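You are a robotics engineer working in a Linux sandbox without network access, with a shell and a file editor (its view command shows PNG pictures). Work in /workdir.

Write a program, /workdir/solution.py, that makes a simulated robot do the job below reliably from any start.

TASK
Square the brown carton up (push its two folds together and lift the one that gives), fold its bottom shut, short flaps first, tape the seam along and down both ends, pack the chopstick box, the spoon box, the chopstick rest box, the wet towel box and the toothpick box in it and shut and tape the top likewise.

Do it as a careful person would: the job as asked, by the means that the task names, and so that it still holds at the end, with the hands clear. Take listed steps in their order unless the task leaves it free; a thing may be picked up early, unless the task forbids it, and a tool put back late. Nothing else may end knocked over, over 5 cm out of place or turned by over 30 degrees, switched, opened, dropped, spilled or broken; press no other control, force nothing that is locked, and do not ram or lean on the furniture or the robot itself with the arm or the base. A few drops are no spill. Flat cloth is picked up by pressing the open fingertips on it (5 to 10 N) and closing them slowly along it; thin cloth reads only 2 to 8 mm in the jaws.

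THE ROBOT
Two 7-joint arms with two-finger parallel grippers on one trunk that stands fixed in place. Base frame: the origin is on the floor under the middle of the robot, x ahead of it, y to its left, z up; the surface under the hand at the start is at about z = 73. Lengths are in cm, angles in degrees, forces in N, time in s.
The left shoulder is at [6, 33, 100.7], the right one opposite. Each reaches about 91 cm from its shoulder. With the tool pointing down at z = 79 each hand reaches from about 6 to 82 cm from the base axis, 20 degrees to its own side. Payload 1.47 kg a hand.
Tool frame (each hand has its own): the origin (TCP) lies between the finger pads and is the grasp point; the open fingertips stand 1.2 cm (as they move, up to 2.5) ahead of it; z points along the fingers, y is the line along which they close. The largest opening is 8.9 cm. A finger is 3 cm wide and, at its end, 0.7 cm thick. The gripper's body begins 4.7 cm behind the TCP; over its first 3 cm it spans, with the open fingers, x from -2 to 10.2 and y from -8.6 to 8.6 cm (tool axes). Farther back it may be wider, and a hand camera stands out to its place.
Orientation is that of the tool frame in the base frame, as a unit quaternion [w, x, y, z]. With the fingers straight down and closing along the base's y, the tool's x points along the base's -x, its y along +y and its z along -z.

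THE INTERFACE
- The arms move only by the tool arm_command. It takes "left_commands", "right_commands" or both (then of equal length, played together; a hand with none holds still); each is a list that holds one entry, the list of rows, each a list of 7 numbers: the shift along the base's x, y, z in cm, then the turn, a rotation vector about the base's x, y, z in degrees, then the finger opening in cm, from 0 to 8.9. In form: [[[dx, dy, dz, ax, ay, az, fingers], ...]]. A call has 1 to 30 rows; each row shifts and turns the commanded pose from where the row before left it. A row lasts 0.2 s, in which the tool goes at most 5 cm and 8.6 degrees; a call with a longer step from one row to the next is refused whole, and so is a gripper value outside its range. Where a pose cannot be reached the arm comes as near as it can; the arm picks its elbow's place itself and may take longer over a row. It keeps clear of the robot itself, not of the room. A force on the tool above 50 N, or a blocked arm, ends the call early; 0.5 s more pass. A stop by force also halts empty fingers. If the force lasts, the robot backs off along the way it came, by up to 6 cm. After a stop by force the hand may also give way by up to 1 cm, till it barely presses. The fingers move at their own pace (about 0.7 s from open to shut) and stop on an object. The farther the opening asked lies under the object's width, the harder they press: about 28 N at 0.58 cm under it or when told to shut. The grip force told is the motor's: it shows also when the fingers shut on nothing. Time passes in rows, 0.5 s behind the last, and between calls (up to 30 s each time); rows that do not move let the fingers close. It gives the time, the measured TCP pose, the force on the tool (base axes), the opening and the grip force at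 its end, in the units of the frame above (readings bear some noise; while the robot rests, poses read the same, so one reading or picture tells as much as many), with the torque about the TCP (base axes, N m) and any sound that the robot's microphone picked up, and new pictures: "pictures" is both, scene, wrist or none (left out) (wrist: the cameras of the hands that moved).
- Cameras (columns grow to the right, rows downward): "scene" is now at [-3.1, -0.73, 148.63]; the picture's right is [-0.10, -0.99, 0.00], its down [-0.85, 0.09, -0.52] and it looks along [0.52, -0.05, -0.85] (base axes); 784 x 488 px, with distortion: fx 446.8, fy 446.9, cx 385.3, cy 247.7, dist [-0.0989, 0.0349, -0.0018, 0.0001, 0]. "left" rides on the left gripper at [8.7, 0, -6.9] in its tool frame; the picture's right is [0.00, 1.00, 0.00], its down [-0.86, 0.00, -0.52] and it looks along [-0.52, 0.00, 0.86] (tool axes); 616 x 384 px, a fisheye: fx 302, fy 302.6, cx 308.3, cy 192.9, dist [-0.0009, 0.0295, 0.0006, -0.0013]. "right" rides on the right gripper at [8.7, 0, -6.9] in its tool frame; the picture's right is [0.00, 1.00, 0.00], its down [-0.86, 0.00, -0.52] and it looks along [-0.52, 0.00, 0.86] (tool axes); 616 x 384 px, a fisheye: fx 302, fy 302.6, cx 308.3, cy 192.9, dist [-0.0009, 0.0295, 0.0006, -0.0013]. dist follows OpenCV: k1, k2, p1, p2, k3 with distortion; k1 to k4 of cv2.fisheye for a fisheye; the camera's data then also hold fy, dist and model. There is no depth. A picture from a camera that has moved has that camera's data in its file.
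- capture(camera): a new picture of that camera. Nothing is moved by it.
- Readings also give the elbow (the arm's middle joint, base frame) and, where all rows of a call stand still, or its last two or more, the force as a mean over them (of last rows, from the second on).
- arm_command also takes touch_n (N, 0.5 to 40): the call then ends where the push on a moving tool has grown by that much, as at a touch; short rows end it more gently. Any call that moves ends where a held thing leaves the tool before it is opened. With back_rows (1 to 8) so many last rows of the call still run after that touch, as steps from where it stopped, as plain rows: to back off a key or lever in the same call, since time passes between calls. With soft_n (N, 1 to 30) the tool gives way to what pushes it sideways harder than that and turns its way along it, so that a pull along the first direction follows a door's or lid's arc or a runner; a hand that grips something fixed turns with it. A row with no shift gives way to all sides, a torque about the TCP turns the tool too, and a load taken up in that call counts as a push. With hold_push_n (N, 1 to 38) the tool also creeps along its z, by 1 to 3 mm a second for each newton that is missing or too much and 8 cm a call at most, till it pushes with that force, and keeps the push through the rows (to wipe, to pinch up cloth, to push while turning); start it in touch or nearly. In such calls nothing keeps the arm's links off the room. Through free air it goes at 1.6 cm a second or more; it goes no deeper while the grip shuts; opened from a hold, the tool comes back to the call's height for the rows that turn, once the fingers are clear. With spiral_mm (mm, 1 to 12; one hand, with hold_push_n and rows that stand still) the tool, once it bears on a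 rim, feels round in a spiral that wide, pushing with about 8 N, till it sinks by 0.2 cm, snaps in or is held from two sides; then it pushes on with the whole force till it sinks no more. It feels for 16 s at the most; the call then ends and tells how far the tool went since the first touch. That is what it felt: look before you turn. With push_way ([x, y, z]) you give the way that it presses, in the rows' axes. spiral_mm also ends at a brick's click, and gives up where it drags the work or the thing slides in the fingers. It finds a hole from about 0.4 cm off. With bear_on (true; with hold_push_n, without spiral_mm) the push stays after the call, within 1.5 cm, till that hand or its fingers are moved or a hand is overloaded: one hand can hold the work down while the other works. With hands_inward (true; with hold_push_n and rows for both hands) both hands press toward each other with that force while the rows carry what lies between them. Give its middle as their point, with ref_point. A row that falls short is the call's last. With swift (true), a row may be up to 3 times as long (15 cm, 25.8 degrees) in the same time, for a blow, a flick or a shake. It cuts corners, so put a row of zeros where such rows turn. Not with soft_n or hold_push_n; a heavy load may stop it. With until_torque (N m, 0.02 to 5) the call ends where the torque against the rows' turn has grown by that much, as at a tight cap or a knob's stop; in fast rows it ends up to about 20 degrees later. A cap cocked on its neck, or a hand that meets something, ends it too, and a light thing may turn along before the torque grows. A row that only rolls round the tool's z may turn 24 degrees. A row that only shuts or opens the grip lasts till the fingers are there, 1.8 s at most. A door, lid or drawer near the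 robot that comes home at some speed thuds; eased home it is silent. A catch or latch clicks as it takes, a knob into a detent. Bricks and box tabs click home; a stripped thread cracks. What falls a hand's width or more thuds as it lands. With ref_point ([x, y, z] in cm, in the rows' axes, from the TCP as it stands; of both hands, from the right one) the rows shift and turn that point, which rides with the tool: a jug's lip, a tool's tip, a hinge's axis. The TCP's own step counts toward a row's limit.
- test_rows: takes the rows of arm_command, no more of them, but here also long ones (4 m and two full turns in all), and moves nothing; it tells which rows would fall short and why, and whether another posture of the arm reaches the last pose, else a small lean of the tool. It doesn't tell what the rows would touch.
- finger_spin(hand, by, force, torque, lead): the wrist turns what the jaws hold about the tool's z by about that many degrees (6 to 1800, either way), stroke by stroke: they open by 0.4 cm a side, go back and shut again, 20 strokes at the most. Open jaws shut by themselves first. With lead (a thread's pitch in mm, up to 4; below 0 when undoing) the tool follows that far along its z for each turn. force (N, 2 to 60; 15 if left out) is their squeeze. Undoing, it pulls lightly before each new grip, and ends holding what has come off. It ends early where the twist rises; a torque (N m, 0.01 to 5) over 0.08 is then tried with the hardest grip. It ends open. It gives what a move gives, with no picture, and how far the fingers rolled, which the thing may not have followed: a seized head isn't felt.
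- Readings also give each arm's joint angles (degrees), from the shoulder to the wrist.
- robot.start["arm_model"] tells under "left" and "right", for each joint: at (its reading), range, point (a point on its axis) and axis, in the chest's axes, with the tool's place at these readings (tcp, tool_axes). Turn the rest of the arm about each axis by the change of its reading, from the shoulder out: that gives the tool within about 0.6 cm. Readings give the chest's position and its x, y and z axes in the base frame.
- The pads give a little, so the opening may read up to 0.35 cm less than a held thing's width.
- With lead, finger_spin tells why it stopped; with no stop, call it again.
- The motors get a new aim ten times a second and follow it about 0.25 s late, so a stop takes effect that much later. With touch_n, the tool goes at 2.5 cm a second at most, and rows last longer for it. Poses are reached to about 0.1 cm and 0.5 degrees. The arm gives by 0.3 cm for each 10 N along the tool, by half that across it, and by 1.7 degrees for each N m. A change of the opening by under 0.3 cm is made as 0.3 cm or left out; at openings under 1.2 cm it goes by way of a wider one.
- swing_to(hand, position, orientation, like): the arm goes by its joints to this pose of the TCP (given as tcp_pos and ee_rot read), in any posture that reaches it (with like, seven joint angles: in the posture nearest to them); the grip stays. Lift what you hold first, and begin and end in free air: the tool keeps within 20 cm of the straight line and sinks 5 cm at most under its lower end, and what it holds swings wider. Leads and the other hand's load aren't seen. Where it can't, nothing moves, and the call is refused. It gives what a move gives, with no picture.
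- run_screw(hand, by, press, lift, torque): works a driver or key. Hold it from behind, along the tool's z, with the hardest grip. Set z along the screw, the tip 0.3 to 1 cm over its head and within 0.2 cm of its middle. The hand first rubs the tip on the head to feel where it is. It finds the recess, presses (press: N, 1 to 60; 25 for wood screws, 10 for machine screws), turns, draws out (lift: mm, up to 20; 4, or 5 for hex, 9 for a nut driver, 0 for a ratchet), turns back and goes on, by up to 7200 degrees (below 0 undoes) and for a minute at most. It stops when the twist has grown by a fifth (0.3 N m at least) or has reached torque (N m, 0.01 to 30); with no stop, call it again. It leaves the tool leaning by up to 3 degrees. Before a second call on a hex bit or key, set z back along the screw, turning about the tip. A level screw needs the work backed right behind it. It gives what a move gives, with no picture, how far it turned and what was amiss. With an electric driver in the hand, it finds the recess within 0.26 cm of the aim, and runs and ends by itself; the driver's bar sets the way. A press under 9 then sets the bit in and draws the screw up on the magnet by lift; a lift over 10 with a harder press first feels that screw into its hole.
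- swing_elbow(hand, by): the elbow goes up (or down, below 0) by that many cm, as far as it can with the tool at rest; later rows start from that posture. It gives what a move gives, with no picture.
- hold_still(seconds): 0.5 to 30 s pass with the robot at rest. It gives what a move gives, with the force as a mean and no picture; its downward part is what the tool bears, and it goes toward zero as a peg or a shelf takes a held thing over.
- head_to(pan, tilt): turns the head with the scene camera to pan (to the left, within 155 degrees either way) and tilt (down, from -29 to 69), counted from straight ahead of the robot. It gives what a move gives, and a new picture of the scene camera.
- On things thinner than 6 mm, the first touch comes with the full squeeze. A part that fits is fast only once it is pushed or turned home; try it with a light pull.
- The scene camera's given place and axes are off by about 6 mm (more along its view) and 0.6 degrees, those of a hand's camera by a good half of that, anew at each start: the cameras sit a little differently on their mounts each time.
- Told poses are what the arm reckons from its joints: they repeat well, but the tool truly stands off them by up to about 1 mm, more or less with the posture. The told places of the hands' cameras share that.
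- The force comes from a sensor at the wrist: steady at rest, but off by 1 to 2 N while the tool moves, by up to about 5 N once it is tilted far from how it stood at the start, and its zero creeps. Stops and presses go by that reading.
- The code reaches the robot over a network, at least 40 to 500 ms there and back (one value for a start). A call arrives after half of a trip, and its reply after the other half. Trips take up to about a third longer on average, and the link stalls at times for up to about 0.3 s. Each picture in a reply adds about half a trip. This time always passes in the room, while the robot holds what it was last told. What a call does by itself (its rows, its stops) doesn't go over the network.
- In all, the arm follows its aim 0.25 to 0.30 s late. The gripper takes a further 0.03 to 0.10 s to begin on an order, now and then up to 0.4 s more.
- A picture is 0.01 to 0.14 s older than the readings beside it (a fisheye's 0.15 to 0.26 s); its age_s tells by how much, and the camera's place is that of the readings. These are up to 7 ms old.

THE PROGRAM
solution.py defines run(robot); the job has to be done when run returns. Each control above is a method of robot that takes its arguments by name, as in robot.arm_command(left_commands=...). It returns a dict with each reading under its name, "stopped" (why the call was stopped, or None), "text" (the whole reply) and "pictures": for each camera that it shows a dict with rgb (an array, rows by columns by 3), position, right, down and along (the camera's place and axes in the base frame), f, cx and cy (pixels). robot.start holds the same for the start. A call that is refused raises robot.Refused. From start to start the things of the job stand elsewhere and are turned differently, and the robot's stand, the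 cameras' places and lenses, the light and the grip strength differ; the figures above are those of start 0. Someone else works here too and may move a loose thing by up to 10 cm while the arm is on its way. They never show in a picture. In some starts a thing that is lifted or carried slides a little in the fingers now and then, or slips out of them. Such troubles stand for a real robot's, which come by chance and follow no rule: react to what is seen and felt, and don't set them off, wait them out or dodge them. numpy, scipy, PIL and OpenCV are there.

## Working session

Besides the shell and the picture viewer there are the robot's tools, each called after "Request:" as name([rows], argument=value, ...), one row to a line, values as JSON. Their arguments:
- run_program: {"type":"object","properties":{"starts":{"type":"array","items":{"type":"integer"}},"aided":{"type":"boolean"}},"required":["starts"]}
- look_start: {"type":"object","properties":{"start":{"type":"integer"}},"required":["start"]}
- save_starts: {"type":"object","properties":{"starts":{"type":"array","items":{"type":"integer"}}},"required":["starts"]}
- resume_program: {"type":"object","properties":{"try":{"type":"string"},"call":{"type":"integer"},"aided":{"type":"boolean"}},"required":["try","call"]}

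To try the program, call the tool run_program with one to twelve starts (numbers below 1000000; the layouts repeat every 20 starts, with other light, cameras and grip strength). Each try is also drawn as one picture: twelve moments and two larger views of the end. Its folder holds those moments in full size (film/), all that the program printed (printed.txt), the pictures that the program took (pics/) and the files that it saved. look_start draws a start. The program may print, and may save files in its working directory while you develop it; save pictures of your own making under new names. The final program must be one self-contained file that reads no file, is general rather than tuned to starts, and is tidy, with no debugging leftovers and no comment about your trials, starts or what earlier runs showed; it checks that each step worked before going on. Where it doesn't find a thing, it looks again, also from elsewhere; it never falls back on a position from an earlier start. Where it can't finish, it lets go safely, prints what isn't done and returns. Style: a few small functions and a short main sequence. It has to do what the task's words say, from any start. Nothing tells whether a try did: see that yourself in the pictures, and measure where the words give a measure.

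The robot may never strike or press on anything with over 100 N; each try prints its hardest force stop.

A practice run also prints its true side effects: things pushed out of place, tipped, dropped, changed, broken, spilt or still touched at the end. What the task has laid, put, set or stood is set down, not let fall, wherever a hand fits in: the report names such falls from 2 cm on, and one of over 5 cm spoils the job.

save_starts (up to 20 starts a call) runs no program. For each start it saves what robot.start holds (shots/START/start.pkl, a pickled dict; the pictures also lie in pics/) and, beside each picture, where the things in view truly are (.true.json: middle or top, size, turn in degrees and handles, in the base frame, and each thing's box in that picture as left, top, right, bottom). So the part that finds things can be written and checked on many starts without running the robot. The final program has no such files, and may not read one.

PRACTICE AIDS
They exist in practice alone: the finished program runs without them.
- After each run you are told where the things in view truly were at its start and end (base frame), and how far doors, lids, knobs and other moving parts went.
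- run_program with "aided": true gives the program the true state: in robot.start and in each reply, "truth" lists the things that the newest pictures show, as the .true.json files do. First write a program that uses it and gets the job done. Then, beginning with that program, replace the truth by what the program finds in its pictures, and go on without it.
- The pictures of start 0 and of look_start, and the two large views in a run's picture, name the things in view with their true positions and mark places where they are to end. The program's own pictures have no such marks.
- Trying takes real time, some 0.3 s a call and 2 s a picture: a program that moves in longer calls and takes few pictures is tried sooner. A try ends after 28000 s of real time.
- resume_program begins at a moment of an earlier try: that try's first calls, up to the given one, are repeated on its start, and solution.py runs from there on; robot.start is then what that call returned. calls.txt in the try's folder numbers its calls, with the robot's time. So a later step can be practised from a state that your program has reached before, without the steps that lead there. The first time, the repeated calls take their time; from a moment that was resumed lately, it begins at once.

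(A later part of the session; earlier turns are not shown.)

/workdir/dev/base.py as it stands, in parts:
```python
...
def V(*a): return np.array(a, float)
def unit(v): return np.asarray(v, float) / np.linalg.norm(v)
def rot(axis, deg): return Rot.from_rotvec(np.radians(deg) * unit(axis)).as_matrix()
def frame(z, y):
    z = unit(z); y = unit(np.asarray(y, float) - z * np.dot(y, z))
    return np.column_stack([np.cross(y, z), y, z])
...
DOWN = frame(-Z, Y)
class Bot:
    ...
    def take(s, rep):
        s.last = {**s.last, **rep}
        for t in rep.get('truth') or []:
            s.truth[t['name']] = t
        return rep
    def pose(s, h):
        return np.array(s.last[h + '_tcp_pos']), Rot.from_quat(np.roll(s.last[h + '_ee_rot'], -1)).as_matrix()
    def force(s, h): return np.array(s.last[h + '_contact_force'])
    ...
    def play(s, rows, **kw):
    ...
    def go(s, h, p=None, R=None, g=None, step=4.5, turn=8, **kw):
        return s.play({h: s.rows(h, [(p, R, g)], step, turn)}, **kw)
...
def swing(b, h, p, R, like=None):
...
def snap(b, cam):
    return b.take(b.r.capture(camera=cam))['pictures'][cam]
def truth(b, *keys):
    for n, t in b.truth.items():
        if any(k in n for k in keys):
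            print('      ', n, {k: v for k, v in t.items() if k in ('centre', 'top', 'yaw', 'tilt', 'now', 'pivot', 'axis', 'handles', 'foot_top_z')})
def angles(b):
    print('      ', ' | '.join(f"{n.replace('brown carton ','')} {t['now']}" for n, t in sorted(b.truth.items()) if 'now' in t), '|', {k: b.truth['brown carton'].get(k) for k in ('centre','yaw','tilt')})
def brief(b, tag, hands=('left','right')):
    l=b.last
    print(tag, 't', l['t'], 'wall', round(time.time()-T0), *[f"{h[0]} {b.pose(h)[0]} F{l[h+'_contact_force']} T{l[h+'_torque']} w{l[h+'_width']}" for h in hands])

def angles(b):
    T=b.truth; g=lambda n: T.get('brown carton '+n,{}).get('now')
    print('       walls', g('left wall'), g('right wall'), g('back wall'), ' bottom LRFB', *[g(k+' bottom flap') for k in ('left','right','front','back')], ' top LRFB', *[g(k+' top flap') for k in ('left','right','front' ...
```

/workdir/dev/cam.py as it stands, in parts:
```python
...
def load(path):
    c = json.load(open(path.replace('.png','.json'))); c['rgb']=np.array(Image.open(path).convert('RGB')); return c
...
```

View /workdir/v/film.png

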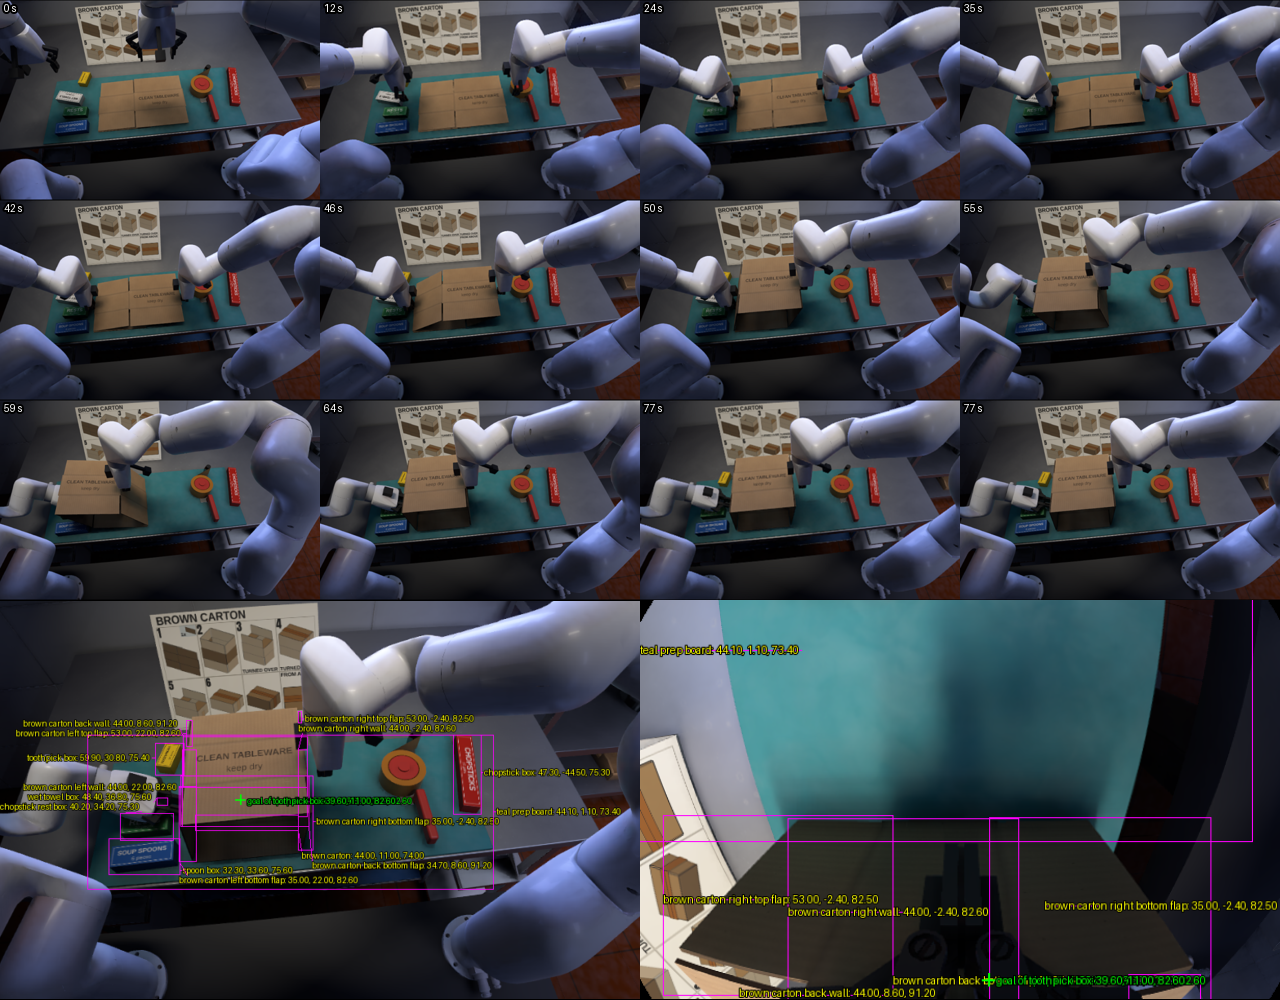

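```bash
cd /workdir; cat >> dev/base.py <<'EOF'
def rodr(a, t):
    K = np.array([[0,-a[2],a[1]],[a[2],0,-a[0]],[-a[1],a[0],0]])
    return np.eye(3) + np.sin(t)*K + (1-np.cos(t))*K@K
class Arm:
    def __init__(s, start, h):
        m = start['arm_model'][h]; o = np.array(start['chest position']); s.side = 1 if h=='left' else -1
        s.at = np.array(m['at']); s.rng = np.array(m['range'])
        s.pt = np.array(m['point']) + o; s.ax = np.array(m['axis']); s.ax /= np.linalg.norm(s.ax,axis=1)[:,None]
        s.tcp = np.array(m['tcp']) + o; s.R = np.array(m['tool_axes']).T
    def fk(s, q):
        R = np.eye(3); t = np.zeros(3); P=[]; A=[]
        for i in range(7):
            P.append(R@s.pt[i]+t); A.append(R@s.ax[i])
            Q = rodr(s.ax[i], np.radians(q[i]-s.at[i]))
            t = t + R@(s.pt[i]-Q@s.pt[i]); R = R@Q
        return R@s.tcp+t, R@s.R, np.array(P), np.array(A)
    def ik(s, p, R, q0, it=60, mar=3):
        q = np.array(q0,float)
        for _ in range(it):
            t,S,P,A = s.fk(q)
            e = np.r_[p-t, 20*Rot.from_matrix(R@S.T).as_rotvec()]
            if np.linalg.norm(e)<0.02: break
            J = np.vstack([np.cross(A,t-P).T, 20*A.T])
            for k in range(3):
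                dq = np.degrees(J.T@np.linalg.solve(J@J.T+1.0*np.eye(6), e))
                bad = ((q<=s.rng[:,0]+mar)&(dq<0))|((q>=s.rng[:,1]-mar)&(dq>0))
                if not bad.any(): break
                J[:,bad]=0
            dq *= min(1, 15/ max(1e-9,np.abs(dq).max()))
            q = np.clip(q+dq, s.rng[:,0]+mar, s.rng[:,1]-mar)
        return q, np.linalg.norm(e)
    def postures(s, path, n=24):
        out=[]; rs=np.random.default_rng(0)
        for k in range(n):
            q = np.array([0,0,0,110,0,50,0.])+rs.uniform(-1,1,7)*[60,30,40,30,150,70,170]
            Q=[]
            for p,R in path:
                q,e = s.ik(p,R,q)
                if e>.1: break
                Q.append(q)
            else:
                Q=np.array(Q); m=np.minimum(Q-s.rng[:,0], s.rng[:,1]-Q).min()
                out.append((-min(m,25)+.05*np.abs(Q[:,2]).max()+.05*np.abs(Q[:,4]).max()+.1*np.abs(np.diff(Q,axis=0)).max(initial=0), Q))
        return sorted(out,key=lambda a:a[0])
UP_CAM = frame(-Z, -Y)
ROLLER = V(18.05,-3.35,0)
def gun_pose(roller, u, phi, G=UP_CAM):
    f=np.radians(phi); a=-np.cos(f)*Z-np.sin(f)*u; bb=-np.cos(f)*u+np.sin(f)*Z
    Rg=np.column_stack([a,bb,np.cross(a,bb)])
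    return roller-Rg@ROLLER, Rg@G
EOF
cat > dev/t1.py <<'EOF'
exec(open('/workdir/dev/base.py').read())
import pickle
st=pickle.load(open('/workdir/shots/0/start.pkl','rb')); A=Arm(st,'right')
for G,name in ((UP_CAM,'cam on roll'),(DOWN,'cam on handle')):
  for c in (V(44,0,92.4),V(44,10,92.4),V(44,-11,84),V(60,0,92.4),V(60,0,84)):
    for psi in (45,70,90):
        u=rot(Z,psi)@Y
        path=[gun_pose(c+u*s+Z*h,u,phi,G) for s,h,phi in ((-13.6,-5,0),(-13.6,1,5),(-5,1.2,15),(5,1.2,35),(13.6,1,50),(13.6,-5,50),(13.6,-5,15))]
        r=A.postures(path,10)
        print(name,c,psi,len(r),*( [round(r[0][0]), r[0][1][0].round(), r[0][1][-2].round()] if r else []))
EOF
python3 dev/t1.py
```

```text
cam on roll [44.   0.  92.4] 45 8 8 [ -21.   19.   26.  141.  -44.  -69. -172.] [ -24.  -75.   97.  149.   19.  -40. -167.]
cam on roll [44.   0.  92.4] 70 3 12 [  -6.   38.   11.  103.  -76.  -71. -144.] [ -33.  -59.   96.  168.   -1.  -89. -172.]
cam on roll [44.   0.  92.4] 90 6 10 [ 21.  27. -14. 101. 100.  87.  53.] [ 76. -58. -31. 178. 121.  34. -26.]
cam on roll [44.  10.  92.4] 45 3 11 [  33.   21.  -14.  136.  -26.  -71. -165.] [ 147.   80.  -82.  128.   22.  -28. -168.]
cam on roll [44.  10.  92.4] 70 6 12 [  34.   43.  -27.   97.  -53.  -79. -135.] [ 145.   61.  -79.  151.    3.  -74. -172.]
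cam on roll [44.  10.  92.4] 90 2 -4 [ 25.  31.  -5.  94. 104.  75.  54.] [ 43. -26.  19. 165. 146.  60. -21.]
cam on roll [ 44. -11.  84.] 45 0
cam on roll [ 44. -11.  84.] 70 0
cam on roll [ 44. -11.  84.] 90 0
cam on roll [60.   0.  92.4] 45 8 11 [  12.   41.  -15.   97.  -49.  -67. -143.] [ 119.   66.  -77.  134.    8.  -58. -171.]
cam on roll [60.   0.  92.4] 70 2 -12 [ 19.  40. -18.  82. 112.  75.  59.] [ 45. -11.  -0. 151. 149.  55. -31.]
cam on roll [60.   0.  92.4] 90 3 -14 [ 13.  67. -18.  37. 107.  88.  77.] [ 37. -13. -17. 155. 104.  75. -15.]
cam on roll [60.  0. 84.] 45 1 9 [  14.   53.  -17.   96.  -42.  -74. -148.] [ 115.   76.  -66.  130.   21.  -62. -171.]
cam on roll [60.  0. 84.] 70 3 -11 [ 18.  47. -17.  83. 116.  77.  51.] [ 47.   5.  -4. 153. 151.  71. -39.]
cam on roll [60.  0. 84.] 90 3 -14 [ 13.  73. -17.  38. 108.  88.  70.] [ 36.   5. -18. 154. 107.  85. -29.]
cam on handle [44.   0.  92.4] 45 1 13 [ 106.  -84.  -85.  131. -172.   12.   90.] [ 149.   -7.  -68.  144. -138.   64.  100.]
cam on handle [44.   0.  92.4] 70 1 6 [  3.  37.   0. 103. -72. -76.  38.] [ 36.  16.  38. 167.   3. -90. -60.]
cam on handle [44.   0.  92.4] 90 1 13 [ 137. -108.  -75.  105.  -40.   37.  -59.] [ 143.  -22. -113.  178.  -59.  -76.  -66.]
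cam on handle [44.  10.  92.4] 45 4 15 [  11.   -3.   15.  135.  154.   46. -160.] [ -31.  -91.   90.  106.  172.    2. -131.]
cam on handle [44.  10.  92.4] 70 1 -4 [  7.  40.  10. 100. -66. -64.  33.] [ 50.  24.  32. 148.   9. -81. -64.]
cam on handle [44.  10.  92.4] 90 5 11 [   8.   32.   17.   93.   96.   67. -127.] [   2.  -54.   66.  168.  157.   78. -172.]
cam on handle [ 44. -11.  84.] 45 0
cam on handle [ 44. -11.  84.] 70 0
cam on handle [ 44. -11.  84.] 90 1 12 [ -2.  68.  -0.  60. -91. -92.  53.] [ -63.   52.   26.  172. -121.  -49.  -70.]
cam on handle [60.   0.  92.4] 45 1 13 [ -49.   83.   90.   90. -171.   -4.   88.] [ -20.   41.   83.  133. -167.   60.   81.]
cam on handle [60.   0.  92.4] 70 4 12 [ -10.   41.   25.   81.   92.   57. -125.] [ -32.  -51.   78.  156.  160.   76. -172.]
cam on handle [60.   0.  92.4] 90 8 -9 [-12.  91. 103.  41. -15.  62. -81.] [ -71.   95.   81.  159.  -51.    2. -100.]
cam on handle [60.  0. 84.] 45 0
cam on handle [60.  0. 84.] 70 4 14 [  53.   98.  -92.   88. -171.  105.  -88.] [ 149.  112.  -70.  154. -156.   77. -128.]
cam on handle [60.  0. 84.] 90 9 10 [  -8.   79.   52.   40.   44.   67. -106.] [ -71.   93.   82.  160.   23.    0. -172.]
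```

```bash
cd /workdir; python3 - <<'EOF'
s=open('dev/base.py').read()
i=s.index('def rodr('); 
s=s[:i]+'''
class Arm:
    def __init__(s, start, h):
        m = start['arm_model'][h]; o = np.array(start['chest position'])
        s.at, s.rng = np.array(m['at']), np.array(m['range'])
        s.pt = np.array(m['point']) + o; s.ax = np.array([unit(a) for a in m['axis']])
        s.tcp, s.R = np.array(m['tcp']) + o, np.array(m['tool_axes']).T
        s.K = [np.cross(np.eye(3), a) for a in s.ax]
    def fk(s, q):
        n = len(q); R = np.tile(np.eye(3), (n, 1, 1)); t = np.zeros((n, 3)); P = []; A = []
        for i, K in enumerate(s.K):
            P.append(R @ s.pt[i] + t); A.append(R @ s.ax[i])
            a = np.radians(q[:, i] - s.at[i])[:, None, None]
            R = R @ (np.eye(3) + np.sin(a) * K + (1 - np.cos(a)) * (K @ K))
            t = P[-1] - R @ s.pt[i]
        return R @ s.tcp + t, R @ s.R, np.stack(P, 1), np.stack(A, 1)
    def ik(s, p, R, q, it=40, mar=2):
        lo, hi = s.rng[:, 0] + mar, s.rng[:, 1] - mar
        for k in range(it):
            t, S, P, A = s.fk(q)
            e = np.c_[p - t, 20 * Rot.from_matrix(R @ S.transpose(0, 2, 1)).as_rotvec()]
            w = np.clip(np.minimum(q - lo, hi - q) / 20, .05, 1)
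            J = np.concatenate([np.cross(A, t[:, None] - P), 20 * A], 2)
            Jw = J * w[..., None]
            dq = np.degrees(Jw @ np.linalg.solve(J.transpose(0, 2, 1) @ Jw + .5 * np.eye(6), e[..., None]))[..., 0]
            q = np.clip(q + dq * np.minimum(1, 20 / (np.abs(dq).max(1, keepdims=True) + 1e-9)), lo, hi)
        return q, np.linalg.norm(e, axis=1)
    def postures(s, path, n=120):
        q = V(0,10,0,110,0,20,0) + np.random.default_rng(0).uniform(-1, 1, (n, 7)) * [70,40,50,40,170,90,170]
        Q = []; ok = np.ones(n, bool)
        for i, (p, R) in enumerate(path):
            q, e = s.ik(p, R, q, 40 if i == 0 else 12); ok &= e < .2; Q.append(q)
        Q = np.stack(Q, 1)[ok]
        if not len(Q): return []
        m = np.minimum(Q - s.rng[:, 0], s.rng[:, 1] - Q).min((1, 2))
        elbow = np.array([s.fk(x)[2][:, 3, 2].min() for x in Q])
        cost = -np.minimum(m, 25) + .03 * np.abs(Q[:, :, [0, 2]]).max(1).sum(1) + .1 * np.abs(np.diff(Q, axis=1)).max((1, 2), initial=0) + np.maximum(0, 108 - elbow)
        return [(cost[i], Q[i]) for i in np.argsort(cost)]
UP_CAM = frame(-Z, -Y)
def gun_grip(gamma, G): return rot(Y, -gamma) @ G
def gun_pose(roller, u, phi, G, ROLLER=V(18.05,-3.35,0)):
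    f=np.radians(phi); a=-np.cos(f)*Z-np.sin(f)*u; bb=-np.cos(f)*u+np.sin(f)*Z
    Rg=np.column_stack([a,bb,np.cross(a,bb)])
    return roller-Rg@ROLLER, Rg@G
'''
open('dev/base.py','w').write(s)
EOF
cat > dev/t1.py <<'EOF'
exec(open('/workdir/dev/base.py').read())
import pickle
st=pickle.load(open('/workdir/shots/0/start.pkl','rb')); A=Arm(st,'right')
def sh(r): return f'{r[0][0]:4.0f}' if r else '   -'
for G0,name in ((UP_CAM,'cam on roll'),(DOWN,'cam on handle')):
 for gam in (0,25,45):
  G=gun_grip(gam,G0)
  print(name,gam,'pick:',*[sh(A.postures([(V(x,y,76.7),G),(V(x,y,86.7),G)],60)) for x,y in((34.5,-28),(36,-44),(40,-30),(41,-43),(46,-20),(62,-30))])
  for c in (V(44,10,0),V(46,-2,0),V(60,0,0),V(60,10,0)):
    out=[]
    for psi in (0,25,45,70,90,110):
      u=rot(Z,psi)@Y
      for z in (92.4,84):
        path=[gun_pose(c+u*s+Z*(z+h),u,phi,G) for s,h,phi in ((-13.6,-5,0),(-13.6,1,5),(-5,1.2,15),(5,1.2,30),(13.6,1,45),(13.6,-5,45),(13.6,-5,20))]
        out.append(sh(A.postures(path,60)))
      out.append('|')
    print('   ',c[:2],*out)
EOF
time python3 dev/t1.py
```

```text
cam on roll 0 pick:  -15  -18  -23  -22  -23  -24
    [44. 10.]  -18  -18 |   -4   -2 |   -2    1 |   -1    8 |  -13  -12 |  -14  -14 |
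    [46. -2.]  -10   -7 |  -12    2 |   -0    5 |   -1    3 |   -1    4 |  -15  -15 |
    [60.  0.]  -20  -19 |  -10   -8 |  -13   -3 |  -21  -20 |  -19  -16 |    -    - |
    [60. 10.]    -    - |  -14   -7 |  -19  -15 |  -16  -11 |    -    - |    -    - |
cam on roll 25 pick:  -15  -15  -20  -19  -18  -23
    [44. 10.]    -    - |  -18  -14 |  -19    1 |  -19  -16 |  -19   -6 |   -6   -4 |
    [46. -2.]  -17  -15 |  -18  -16 |  -20  -14 |  -19   -6 |    1    5 |   -1    - |
    [60.  0.]    -  -14 |  -20  -13 |  -20  -17 |  -19  -17 |    -  -14 |    -    - |
    [60. 10.]    -    - |  -18  -19 |  -20  -18 |  -18  -19 |    -    - |    -    - |
cam on roll 45 pick:    1   -3   -1   -5  -19  -22
    [44. 10.]    -    - |  -16  -17 |   -6  -13 |  -19  -17 |  -19  -18 |   -7   -5 |
    [46. -2.]    -  -12 |  -18  -18 |  -15  -16 |  -20  -18 |   -0    1 |    8    - |
    [60.  0.]    -    - |    6  -14 |    5  -17 |  -19  -17 |    -    - |    -    - |
    [60. 10.]    -    - |    -    - |    4    3 |   -9  -14 |    -    - |    -    - |
cam on handle 0 pick:  -17  -19  -19  -21  -22  -16
    [44. 10.]  -18  -14 |  -15    1 |  -18   -7 |  -11    1 |   -2    4 |    3    6 |
    [46. -2.]  -10   -6 |  -12    1 |  -16    1 |   -2    5 |    4    6 |    3    4 |
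    [60.  0.]  -16   -9 |  -19  -16 |  -20  -12 |  -12    9 |   -4    0 |    -    - |
    [60. 10.]    -    - |  -18  -12 |  -20  -20 |  -14   -2 |    -    - |    -    - |
cam on handle 25 pick:  -17  -14  -20  -19  -18  -22
    [44. 10.]    -    - |  -18  -17 |  -19  -15 |  -19  -16 |  -18   -7 |   -6    3 |
    [46. -2.]  -17  -15 |  -18  -18 |  -20  -18 |  -19   -6 |    1   14 |   -2    - |
    [60.  0.]    -  -14 |  -20  -17 |  -20  -18 |  -17  -17 |    -   -6 |    -    - |
    [60. 10.]    -    - |  -18  -17 |  -20  -20 |  -18  -19 |    -    - |    -    - |
cam on handle 45 pick:   -3   -9   -4  -17  -22  -21
    [44. 10.]    -    - |  -16  -17 |  -19  -17 |  -20  -18 |  -19  -18 |   -7   -4 |
    [46. -2.]    -  -12 |  -19  -18 |  -20  -19 |  -20  -18 |   -0    1 |    8    - |
    [60.  0.]    -    - |  -19  -19 |  -18  -18 |  -19  -17 |    -    - |    -    - |
    [60. 10.]    -    - |    -    - |  -19  -19 |  -17  -18 |    -    - |    -    - |
real	0m18.216s
user	0m18.244s
sys	0m0.056s
```

```bash
cd /workdir; cat >> dev/base.py <<'EOF'
TIP = 2.44
def tip_pose(tip, R, reach=TIP): return tip - R[:, 2] * reach, R
def plan_swing(b, h, path, g=None):
    if not hasattr(b, 'arms'): b.arms = {k: Arm(b.r.start, k) for k in ('left', 'right')}
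    r = b.arms[h].postures([w[:2] for w in path])
    if not r: print('NO POSTURE', h); return swing(b, h, *path[0][:2])
    now = np.array(b.last[h + '_joint angles'])
    c, Q = min(r, key=lambda a: a[0] + .005 * np.abs(a[1][0] - now).sum())
    print('   posture', h, round(c), Q[0].round(), Q[-1].round())
    return swing(b, h, *path[0][:2], like=Q[0])
def both(b, wl, wr, step=3, turn=6, **kw):
    rows = {'left': [], 'right': []}; cur = {h: (*b.cmd[h], b.grip[h]) for h in rows}
    for ws in zip(wl, wr):
        seg = {}
        for h, w in zip(rows, ws):
            p, R, g = cur[h]; q, S = w[:2]; g = w[2] if len(w) > 2 else g
            seg[h] = (q - p, Rot.from_matrix(S @ R.T).as_rotvec(degrees=True), g); cur[h] = (q, S, g)
        n = max(1, *[int(np.ceil(max(np.linalg.norm(d) / step, np.linalg.norm(r) / turn))) for d, r, g in seg.values()])
        for h, (d, r, g) in seg.items(): rows[h] += [[*map(float, d / n), *map(float, r / n), float(g)]] * n
    return b.play(rows, **kw)
def sind(a): return np.sin(np.radians(a))
def cosd(a): return np.cos(np.radians(a))
EOF
cat > dev/s1.py <<'EOF'
def square(b, c, yaw):
    Q = rot(Z, yaw); ex, ey = Q[:, 0], Q[:, 1]; R0 = Q @ UP_CAM
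    L = c + ey * 12 - ex * 1.0; Rt = c - ey * 29 - ex * 1.0; L[2] = Rt[2] = 73.8
    pl, pr = L + ey * 1.2, Rt - ey * 1.3
    plan_swing(b, 'left', [tip_pose(pl + Z * 12, R0), tip_pose(pl, R0), tip_pose(pl - ey * 12, rot(ex, -45) @ R0)])
    plan_swing(b, 'right', [tip_pose(pr + Z * 12, R0), tip_pose(pr, R0), tip_pose(pr + ey * 18 + Z * 12, R0)])
    both(b, [(*b.cmd['left'], 0)] * 4, [(*b.cmd['right'], 0)] * 4)
    both(b, [tip_pose(pl + Z * 1, R0), tip_pose(pl + Z * .15, R0)], [tip_pose(pr + Z * 1, R0), tip_pose(pr + Z * .15, R0)]); brief(b, 'down')
    b.go('right', b.cmd['right'][0] + ey * 3, step=.2, touch_n=4); brief(b, 'touch')
    pl = b.cmd['left'][0] - Z * TIP; pr = b.pose('right')[0] - Z * TIP; pr[2] = pl[2]
    def at(a):
        load = np.interp(a, [2, 3, 18, 24, 40, 60, 90], [1.2, 1.4, 3, 3, 1, .5, .5])
        shift = np.interp(a, [45, 95], [0, 12]); tilt = np.interp(a, [45, 110], [0, 45])
        s = np.interp(a, [30, 70, 100], [17, 16, 14.5])
        r = pr + ey * (17 - shift + load - (17 if a < 90 else s) * cosd(a)) + Z * (s * sind(a) - .6)
        if a <= 2: r[2] = pr[2]
        return tip_pose(pl - ey * shift + Z * (.7 * sind(tilt) + tilt / 200), rot(ex, -tilt) @ R0), tip_pose(r, R0)
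    for seg in ([2, 2, 4, 7, 10, 14, 18, 21, 24], [28, 32, 36, 40, 45], range(50, 95, 5), range(95, 120, 5)):
        w = [at(a) for a in seg]
        both(b, [x[0] for x in w], [x[1] for x in w], step=.9, turn=4, pictures='scene'); brief(b, seg[-1]); angles(b)
    for k in range(7):
        b.go('right', b.cmd['right'][0] + V(0, 1.3, -.7), step=.4, pictures='scene' if k % 2 else None); brief(b, k)
        if k % 2: angles(b)
        if np.linalg.norm(b.force('right')) > 12: break
    b.take(b.r.hold_still(seconds=8)); snap(b, 'scene'); angles(b)
    b.go('right', b.cmd['right'][0] + V(0, -19, 5), step=1.2, pictures='scene'); brief(b, 'released'); angles(b)
    both(b, [(b.cmd['left'][0] + V(0, 6, 8), b.cmd['left'][1])], [(b.cmd['right'][0] + V(0, -3, 3), R0)], pictures='scene'); angles(b)
def run(robot):
    b = Bot(robot); t = b.truth['brown carton']
    square(b, V(*t['centre']), t['yaw'] + 90)
EOF
cat dev/base.py dev/s1.py > solution.py
```

```text
(no output)
```

Request:
run_program(starts=[0], aided=true)

```text
start 0: the program ran to its end; ended at 45 s after 14 calls; force stops 2, the hardest at 54 N; side effects: none; picture: runs/007_start0/film.png
truly, at the start (base frame, cm): brown carton middle [43.6, 10.6, 74.0], turned -90.0 degrees; chopstick box middle [47.3, -44.5, 75.3], turned 166.0 degrees; brown carton inside top [39.1, 10.6, 82.6], turned -90.0 degrees; spoon box middle [32.3, 33.6, 75.6], turned -88.0 degrees; chopstick rest box middle [40.3, 33.1, 75.3], turned -93.0 degrees; wet towel box middle [48.4, 36.8, 75.6], turned 74.0 degrees; toothpick box middle [59.9, 30.8, 75.4], turned -14.0 degrees; brown carton back bottom flap middle [34.2, -6.4, 75.0], turned to 0.0 degrees (shut 90.0, open 0.0); brown carton back wall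 middle [43.5, -6.4, 75.0], turned to 178.0 degrees (shut 90.0, open 0.0); teal prep board middle [44.1, 1.1, 73.4], turned -90.0 degrees; brown carton back top flap middle [52.9, -6.4, 75.0], turned to 0.0 degrees (shut 90.0, open 0.0); brown carton left wall middle [43.6, 14.1, 74.7], turned to 2.0 degrees (shut 90.0, open 0.0); brown carton left bottom flap middle [34.6, 14.1, 74.7], turned to 0.0 degrees (shut 90.0, open 0.0); brown carton front bottom flap middle [34.2, 10.6, 74.0], turned to 0.0 degrees (shut 90.0, open 0.0); brown carton left top flap middle [52.6, 14.1, 74.7], turned to 0.0 degrees (shut 90.0, open 0.0); red tape gun middle [43.9, -28.4, 76.7], turned 0.0 degrees
truly, at the end (base frame, cm): brown carton middle [44.3, 3.1, 74.0], turned -89.0 degrees; chopstick box middle [47.3, -44.5, 75.3], turned 166.0 degrees; brown carton inside top [39.9, 3.0, 82.6], turned -89.0 degrees; spoon box middle [32.3, 33.6, 75.6], turned -88.0 degrees; chopstick rest box middle [41.1, 38.1, 75.3], turned -92.0 degrees; wet towel box middle [48.4, 36.8, 75.6], turned 74.0 degrees; toothpick box middle [59.9, 30.8, 75.4], turned -14.0 degrees; brown carton left wall middle [44.3, 7.7, 78.4], turned to 28.8 degrees (shut 90.0, open 0.0); brown carton left bottom flap middle [35.3, 7.6, 78.4], turned to 0.0 degrees (shut 90.0, open 0.0); brown carton left top flap middle [53.3, 7.8, 78.4], turned to 0.0 degrees (shut 90.0, open 0.0); brown carton front bottom flap middle [35.0, 3.0, 74.0], turned to 0.6 degrees (shut 90.0, open 0.0); red tape gun middle [43.9, -28.4, 76.7], turned 0.0 degrees; teal prep board middle [44.1, 1.1, 73.4], turned -90.0 degrees; brown carton front top flap middle [53.7, 3.1, 74.0], turned to 0.3 degrees (shut 90.0, open 0.0); brown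 carton right wall middle [44.5, -16.5, 78.1], turned to 28.8 degrees (shut 90.0, open 0.0); brown carton back wall middle [44.5, -11.8, 82.6], turned to 151.2 degrees (shut 90.0, open 0.0)
truly, parts that move: brown carton back bottom flap turns from 90 (shut) to 0 (open) degrees: 0 at the start, 0 to 0 on the way, 0 at the end; brown carton back wall turns from 90 (shut) to 0 (open) degrees: 178 at the start, 95.9 to 178 on the way, 151.2 at the end; brown carton back top flap turns from 90 (shut) to 0 (open) degrees: 0 at the start, 0 to 0 on the way, 0 at the end; brown carton left wall turns from 90 (shut) to 0 (open) degrees: 2 at the start, 2 to 84.1 on the way, 28.8 at the end; brown carton left bottom flap turns from 90 (shut) to 0 (open) degrees: 0 at the start, 0 to 0 on the way, 0 at the end; brown carton front bottom flap turns from 90 (shut) to 0 (open) degrees: 0 at the start, 0 to 0.6 on the way, 0.6 at the end; brown carton left top flap turns from 90 (shut) to 0 (open) degrees: 0 at the start, 0 to 0 on the way, 0 at the end; brown carton front top flap turns from 90 (shut) to 0 (open) degrees: 0 at the start, 0 to 0.3 on the way, 0.3 at the end
 113.  144.  -60. -131.] [ -52.   71.   72.  119.  141.  -31. -148.]
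   posture right -21 [ 17.  -8.   3. 141.   1.  47.  20.] [ 30.   8.  11. 122.  -2.  50.  42.]
down t 13.3 wall 17 l [42.58 23.79 76.45] F[0.1, -0.1, 3.3] T[-0.02, 0.02, 0.0] w0.0 r [ 42.62 -19.7   76.57] F[-0.9, -0.6, 5.0] T[0.03, 0.03, 0.03] w0.0
STOP stopped in row 4 (right hand): the force on the tool changed by as much as was asked; the 
touch t 14.7 wall 19 l [42.54 23.78 76.5 ] F[0.1, -0.1, 1.8] T[0.03, 0.03, 0.0] w0.0 r [ 42.66 -19.51  76.54] F[-0.1, 1.1, 2.4] T[0.06, -0.01, 0.01] w0.0
24 t 18.4 wall 28 l [42.57 24.94 76.49] F[0.0, 18.7, 3.3] T[0.33, -0.04, -0.07] w0.0 r [ 42.54 -16.03  82.4 ] F[-1.1, -18.5, 4.3] T[-0.31, -0.03, 0.06] w0.0
       walls 20.7 None 159.3  bottom LRFB 0.0 0.0 0.0 0.0  top LRFB 0.0 None 0.0 0.0  at [43.6, 12.4, 74.0] -90.0 0
45 t 21.2 wall 35 l [42.59 24.42 76.66] F[-0.5, 10.4, 6.7] T[0.11, 0.0, -0.01] w0.0 r [ 42.59 -14.05  87.29] F[-0.7, -6.6, 2.2] T[-0.11, 0.01, 0.02] w0.0
       walls 39.8 None 140.2  bottom LRFB 0.0 0.0 0.0 0.0  top LRFB 0.0 None 0.3 0.0  at [43.6, 11.6, 74.0] -90.0 0
STOP stopped in row 18 (left hand): the force on the tool passed its limit at 54 N (the reading
90 t 25.5 wall 46 l [42.99 17.93 77.  ] F[-0.2, -0.7, -0.7] T[0.05, -0.01, 0.01] w0.0 r [ 43.21 -14.04  92.49] F[-3.0, -4.4, 8.5] T[-0.06, 0.13, -0.02] w0.0
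       walls 71.5 None 108.5  bottom LRFB 0.0 0.0 0.1 0.0  top LRFB 0.0 None 0.3 0.0  at [44.1, 4.0, 74.0] -90.0 0
STOP stopped in row 7 (left hand): the force on the tool passed its limit at 50 N (the readings
115 t 27.6 wall 51 l [43.19 16.86 76.93] F[-2.0, 2.8, 1.8] T[0.07, -0.04, 0.0] w0.0 r [ 43.51 -13.38  92.81] F[-1.3, -2.6, 3.9] T[-0.02, 0.15, 0.05] w0.0
       walls 78.5 None 101.5  bottom LRFB 0.0 0.0 0.2 0.0  top LRFB 0.0 None 0.3 0.0  at [44.3, 2.9, 74.0] -89.0 0
0 t 29.4 wall 54 l [43.2  17.02 76.97] F[-0.4, 4.2, 2.1] T[0.07, -0.01, 0.01] w0.0 r [ 43.61 -11.86  93.03] F[-8.0, -4.6, 18.8] T[0.19, 0.18, 0.06] w0.0
       walls 84.1 None 95.9  bottom LRFB 0.0 0.0 0.2 0.0  top LRFB 0.0 None 0.3 0.0  at [44.5, 2.9, 74.0] -89.0 0
released t 42.8 wall 76 l [43.17 16.79 76.9 ] F[-0.2, -0.2, 0.1] T[0.04, -0.01, 0.0] w0.0 r [ 43.53 -30.96  96.99] F[0.2, -0.2, 0.0] T[0.03, 0.02, -0.01] w0.0
       walls 28.8 None 151.2  bottom LRFB 0.0 0.0 0.6 0.0  top LRFB 0.0 None 0.3 0.0  at [44.3, 3.1, 74.0] -89.0 0
       walls 28.8 None 151.2  bottom LRFB 0.0 0.0 0.6 0.0  top LRFB 0.0 None 0.3 0.0  at [44.3, 3.1, 74.0] -89.0 0
```

```bash
cd /workdir; d=$(ls -d runs/* | tail -1); head -c -2300 $d/printed.txt; cp $d/film.png v/film.png
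```

```text
   posture left -18 [ -39.   33.   71.  113.  144.  -60. -131.] [ -52.   71.   72.  119.  141.  -31. -148.]
   posture right -21 [ 17.  -8.   3. 141.   1.  47.  20.] [ 30.   8.  11. 122.  -2.  50.  42.]
down t 13.3 wall 17 l [42.58 23.79 7
```

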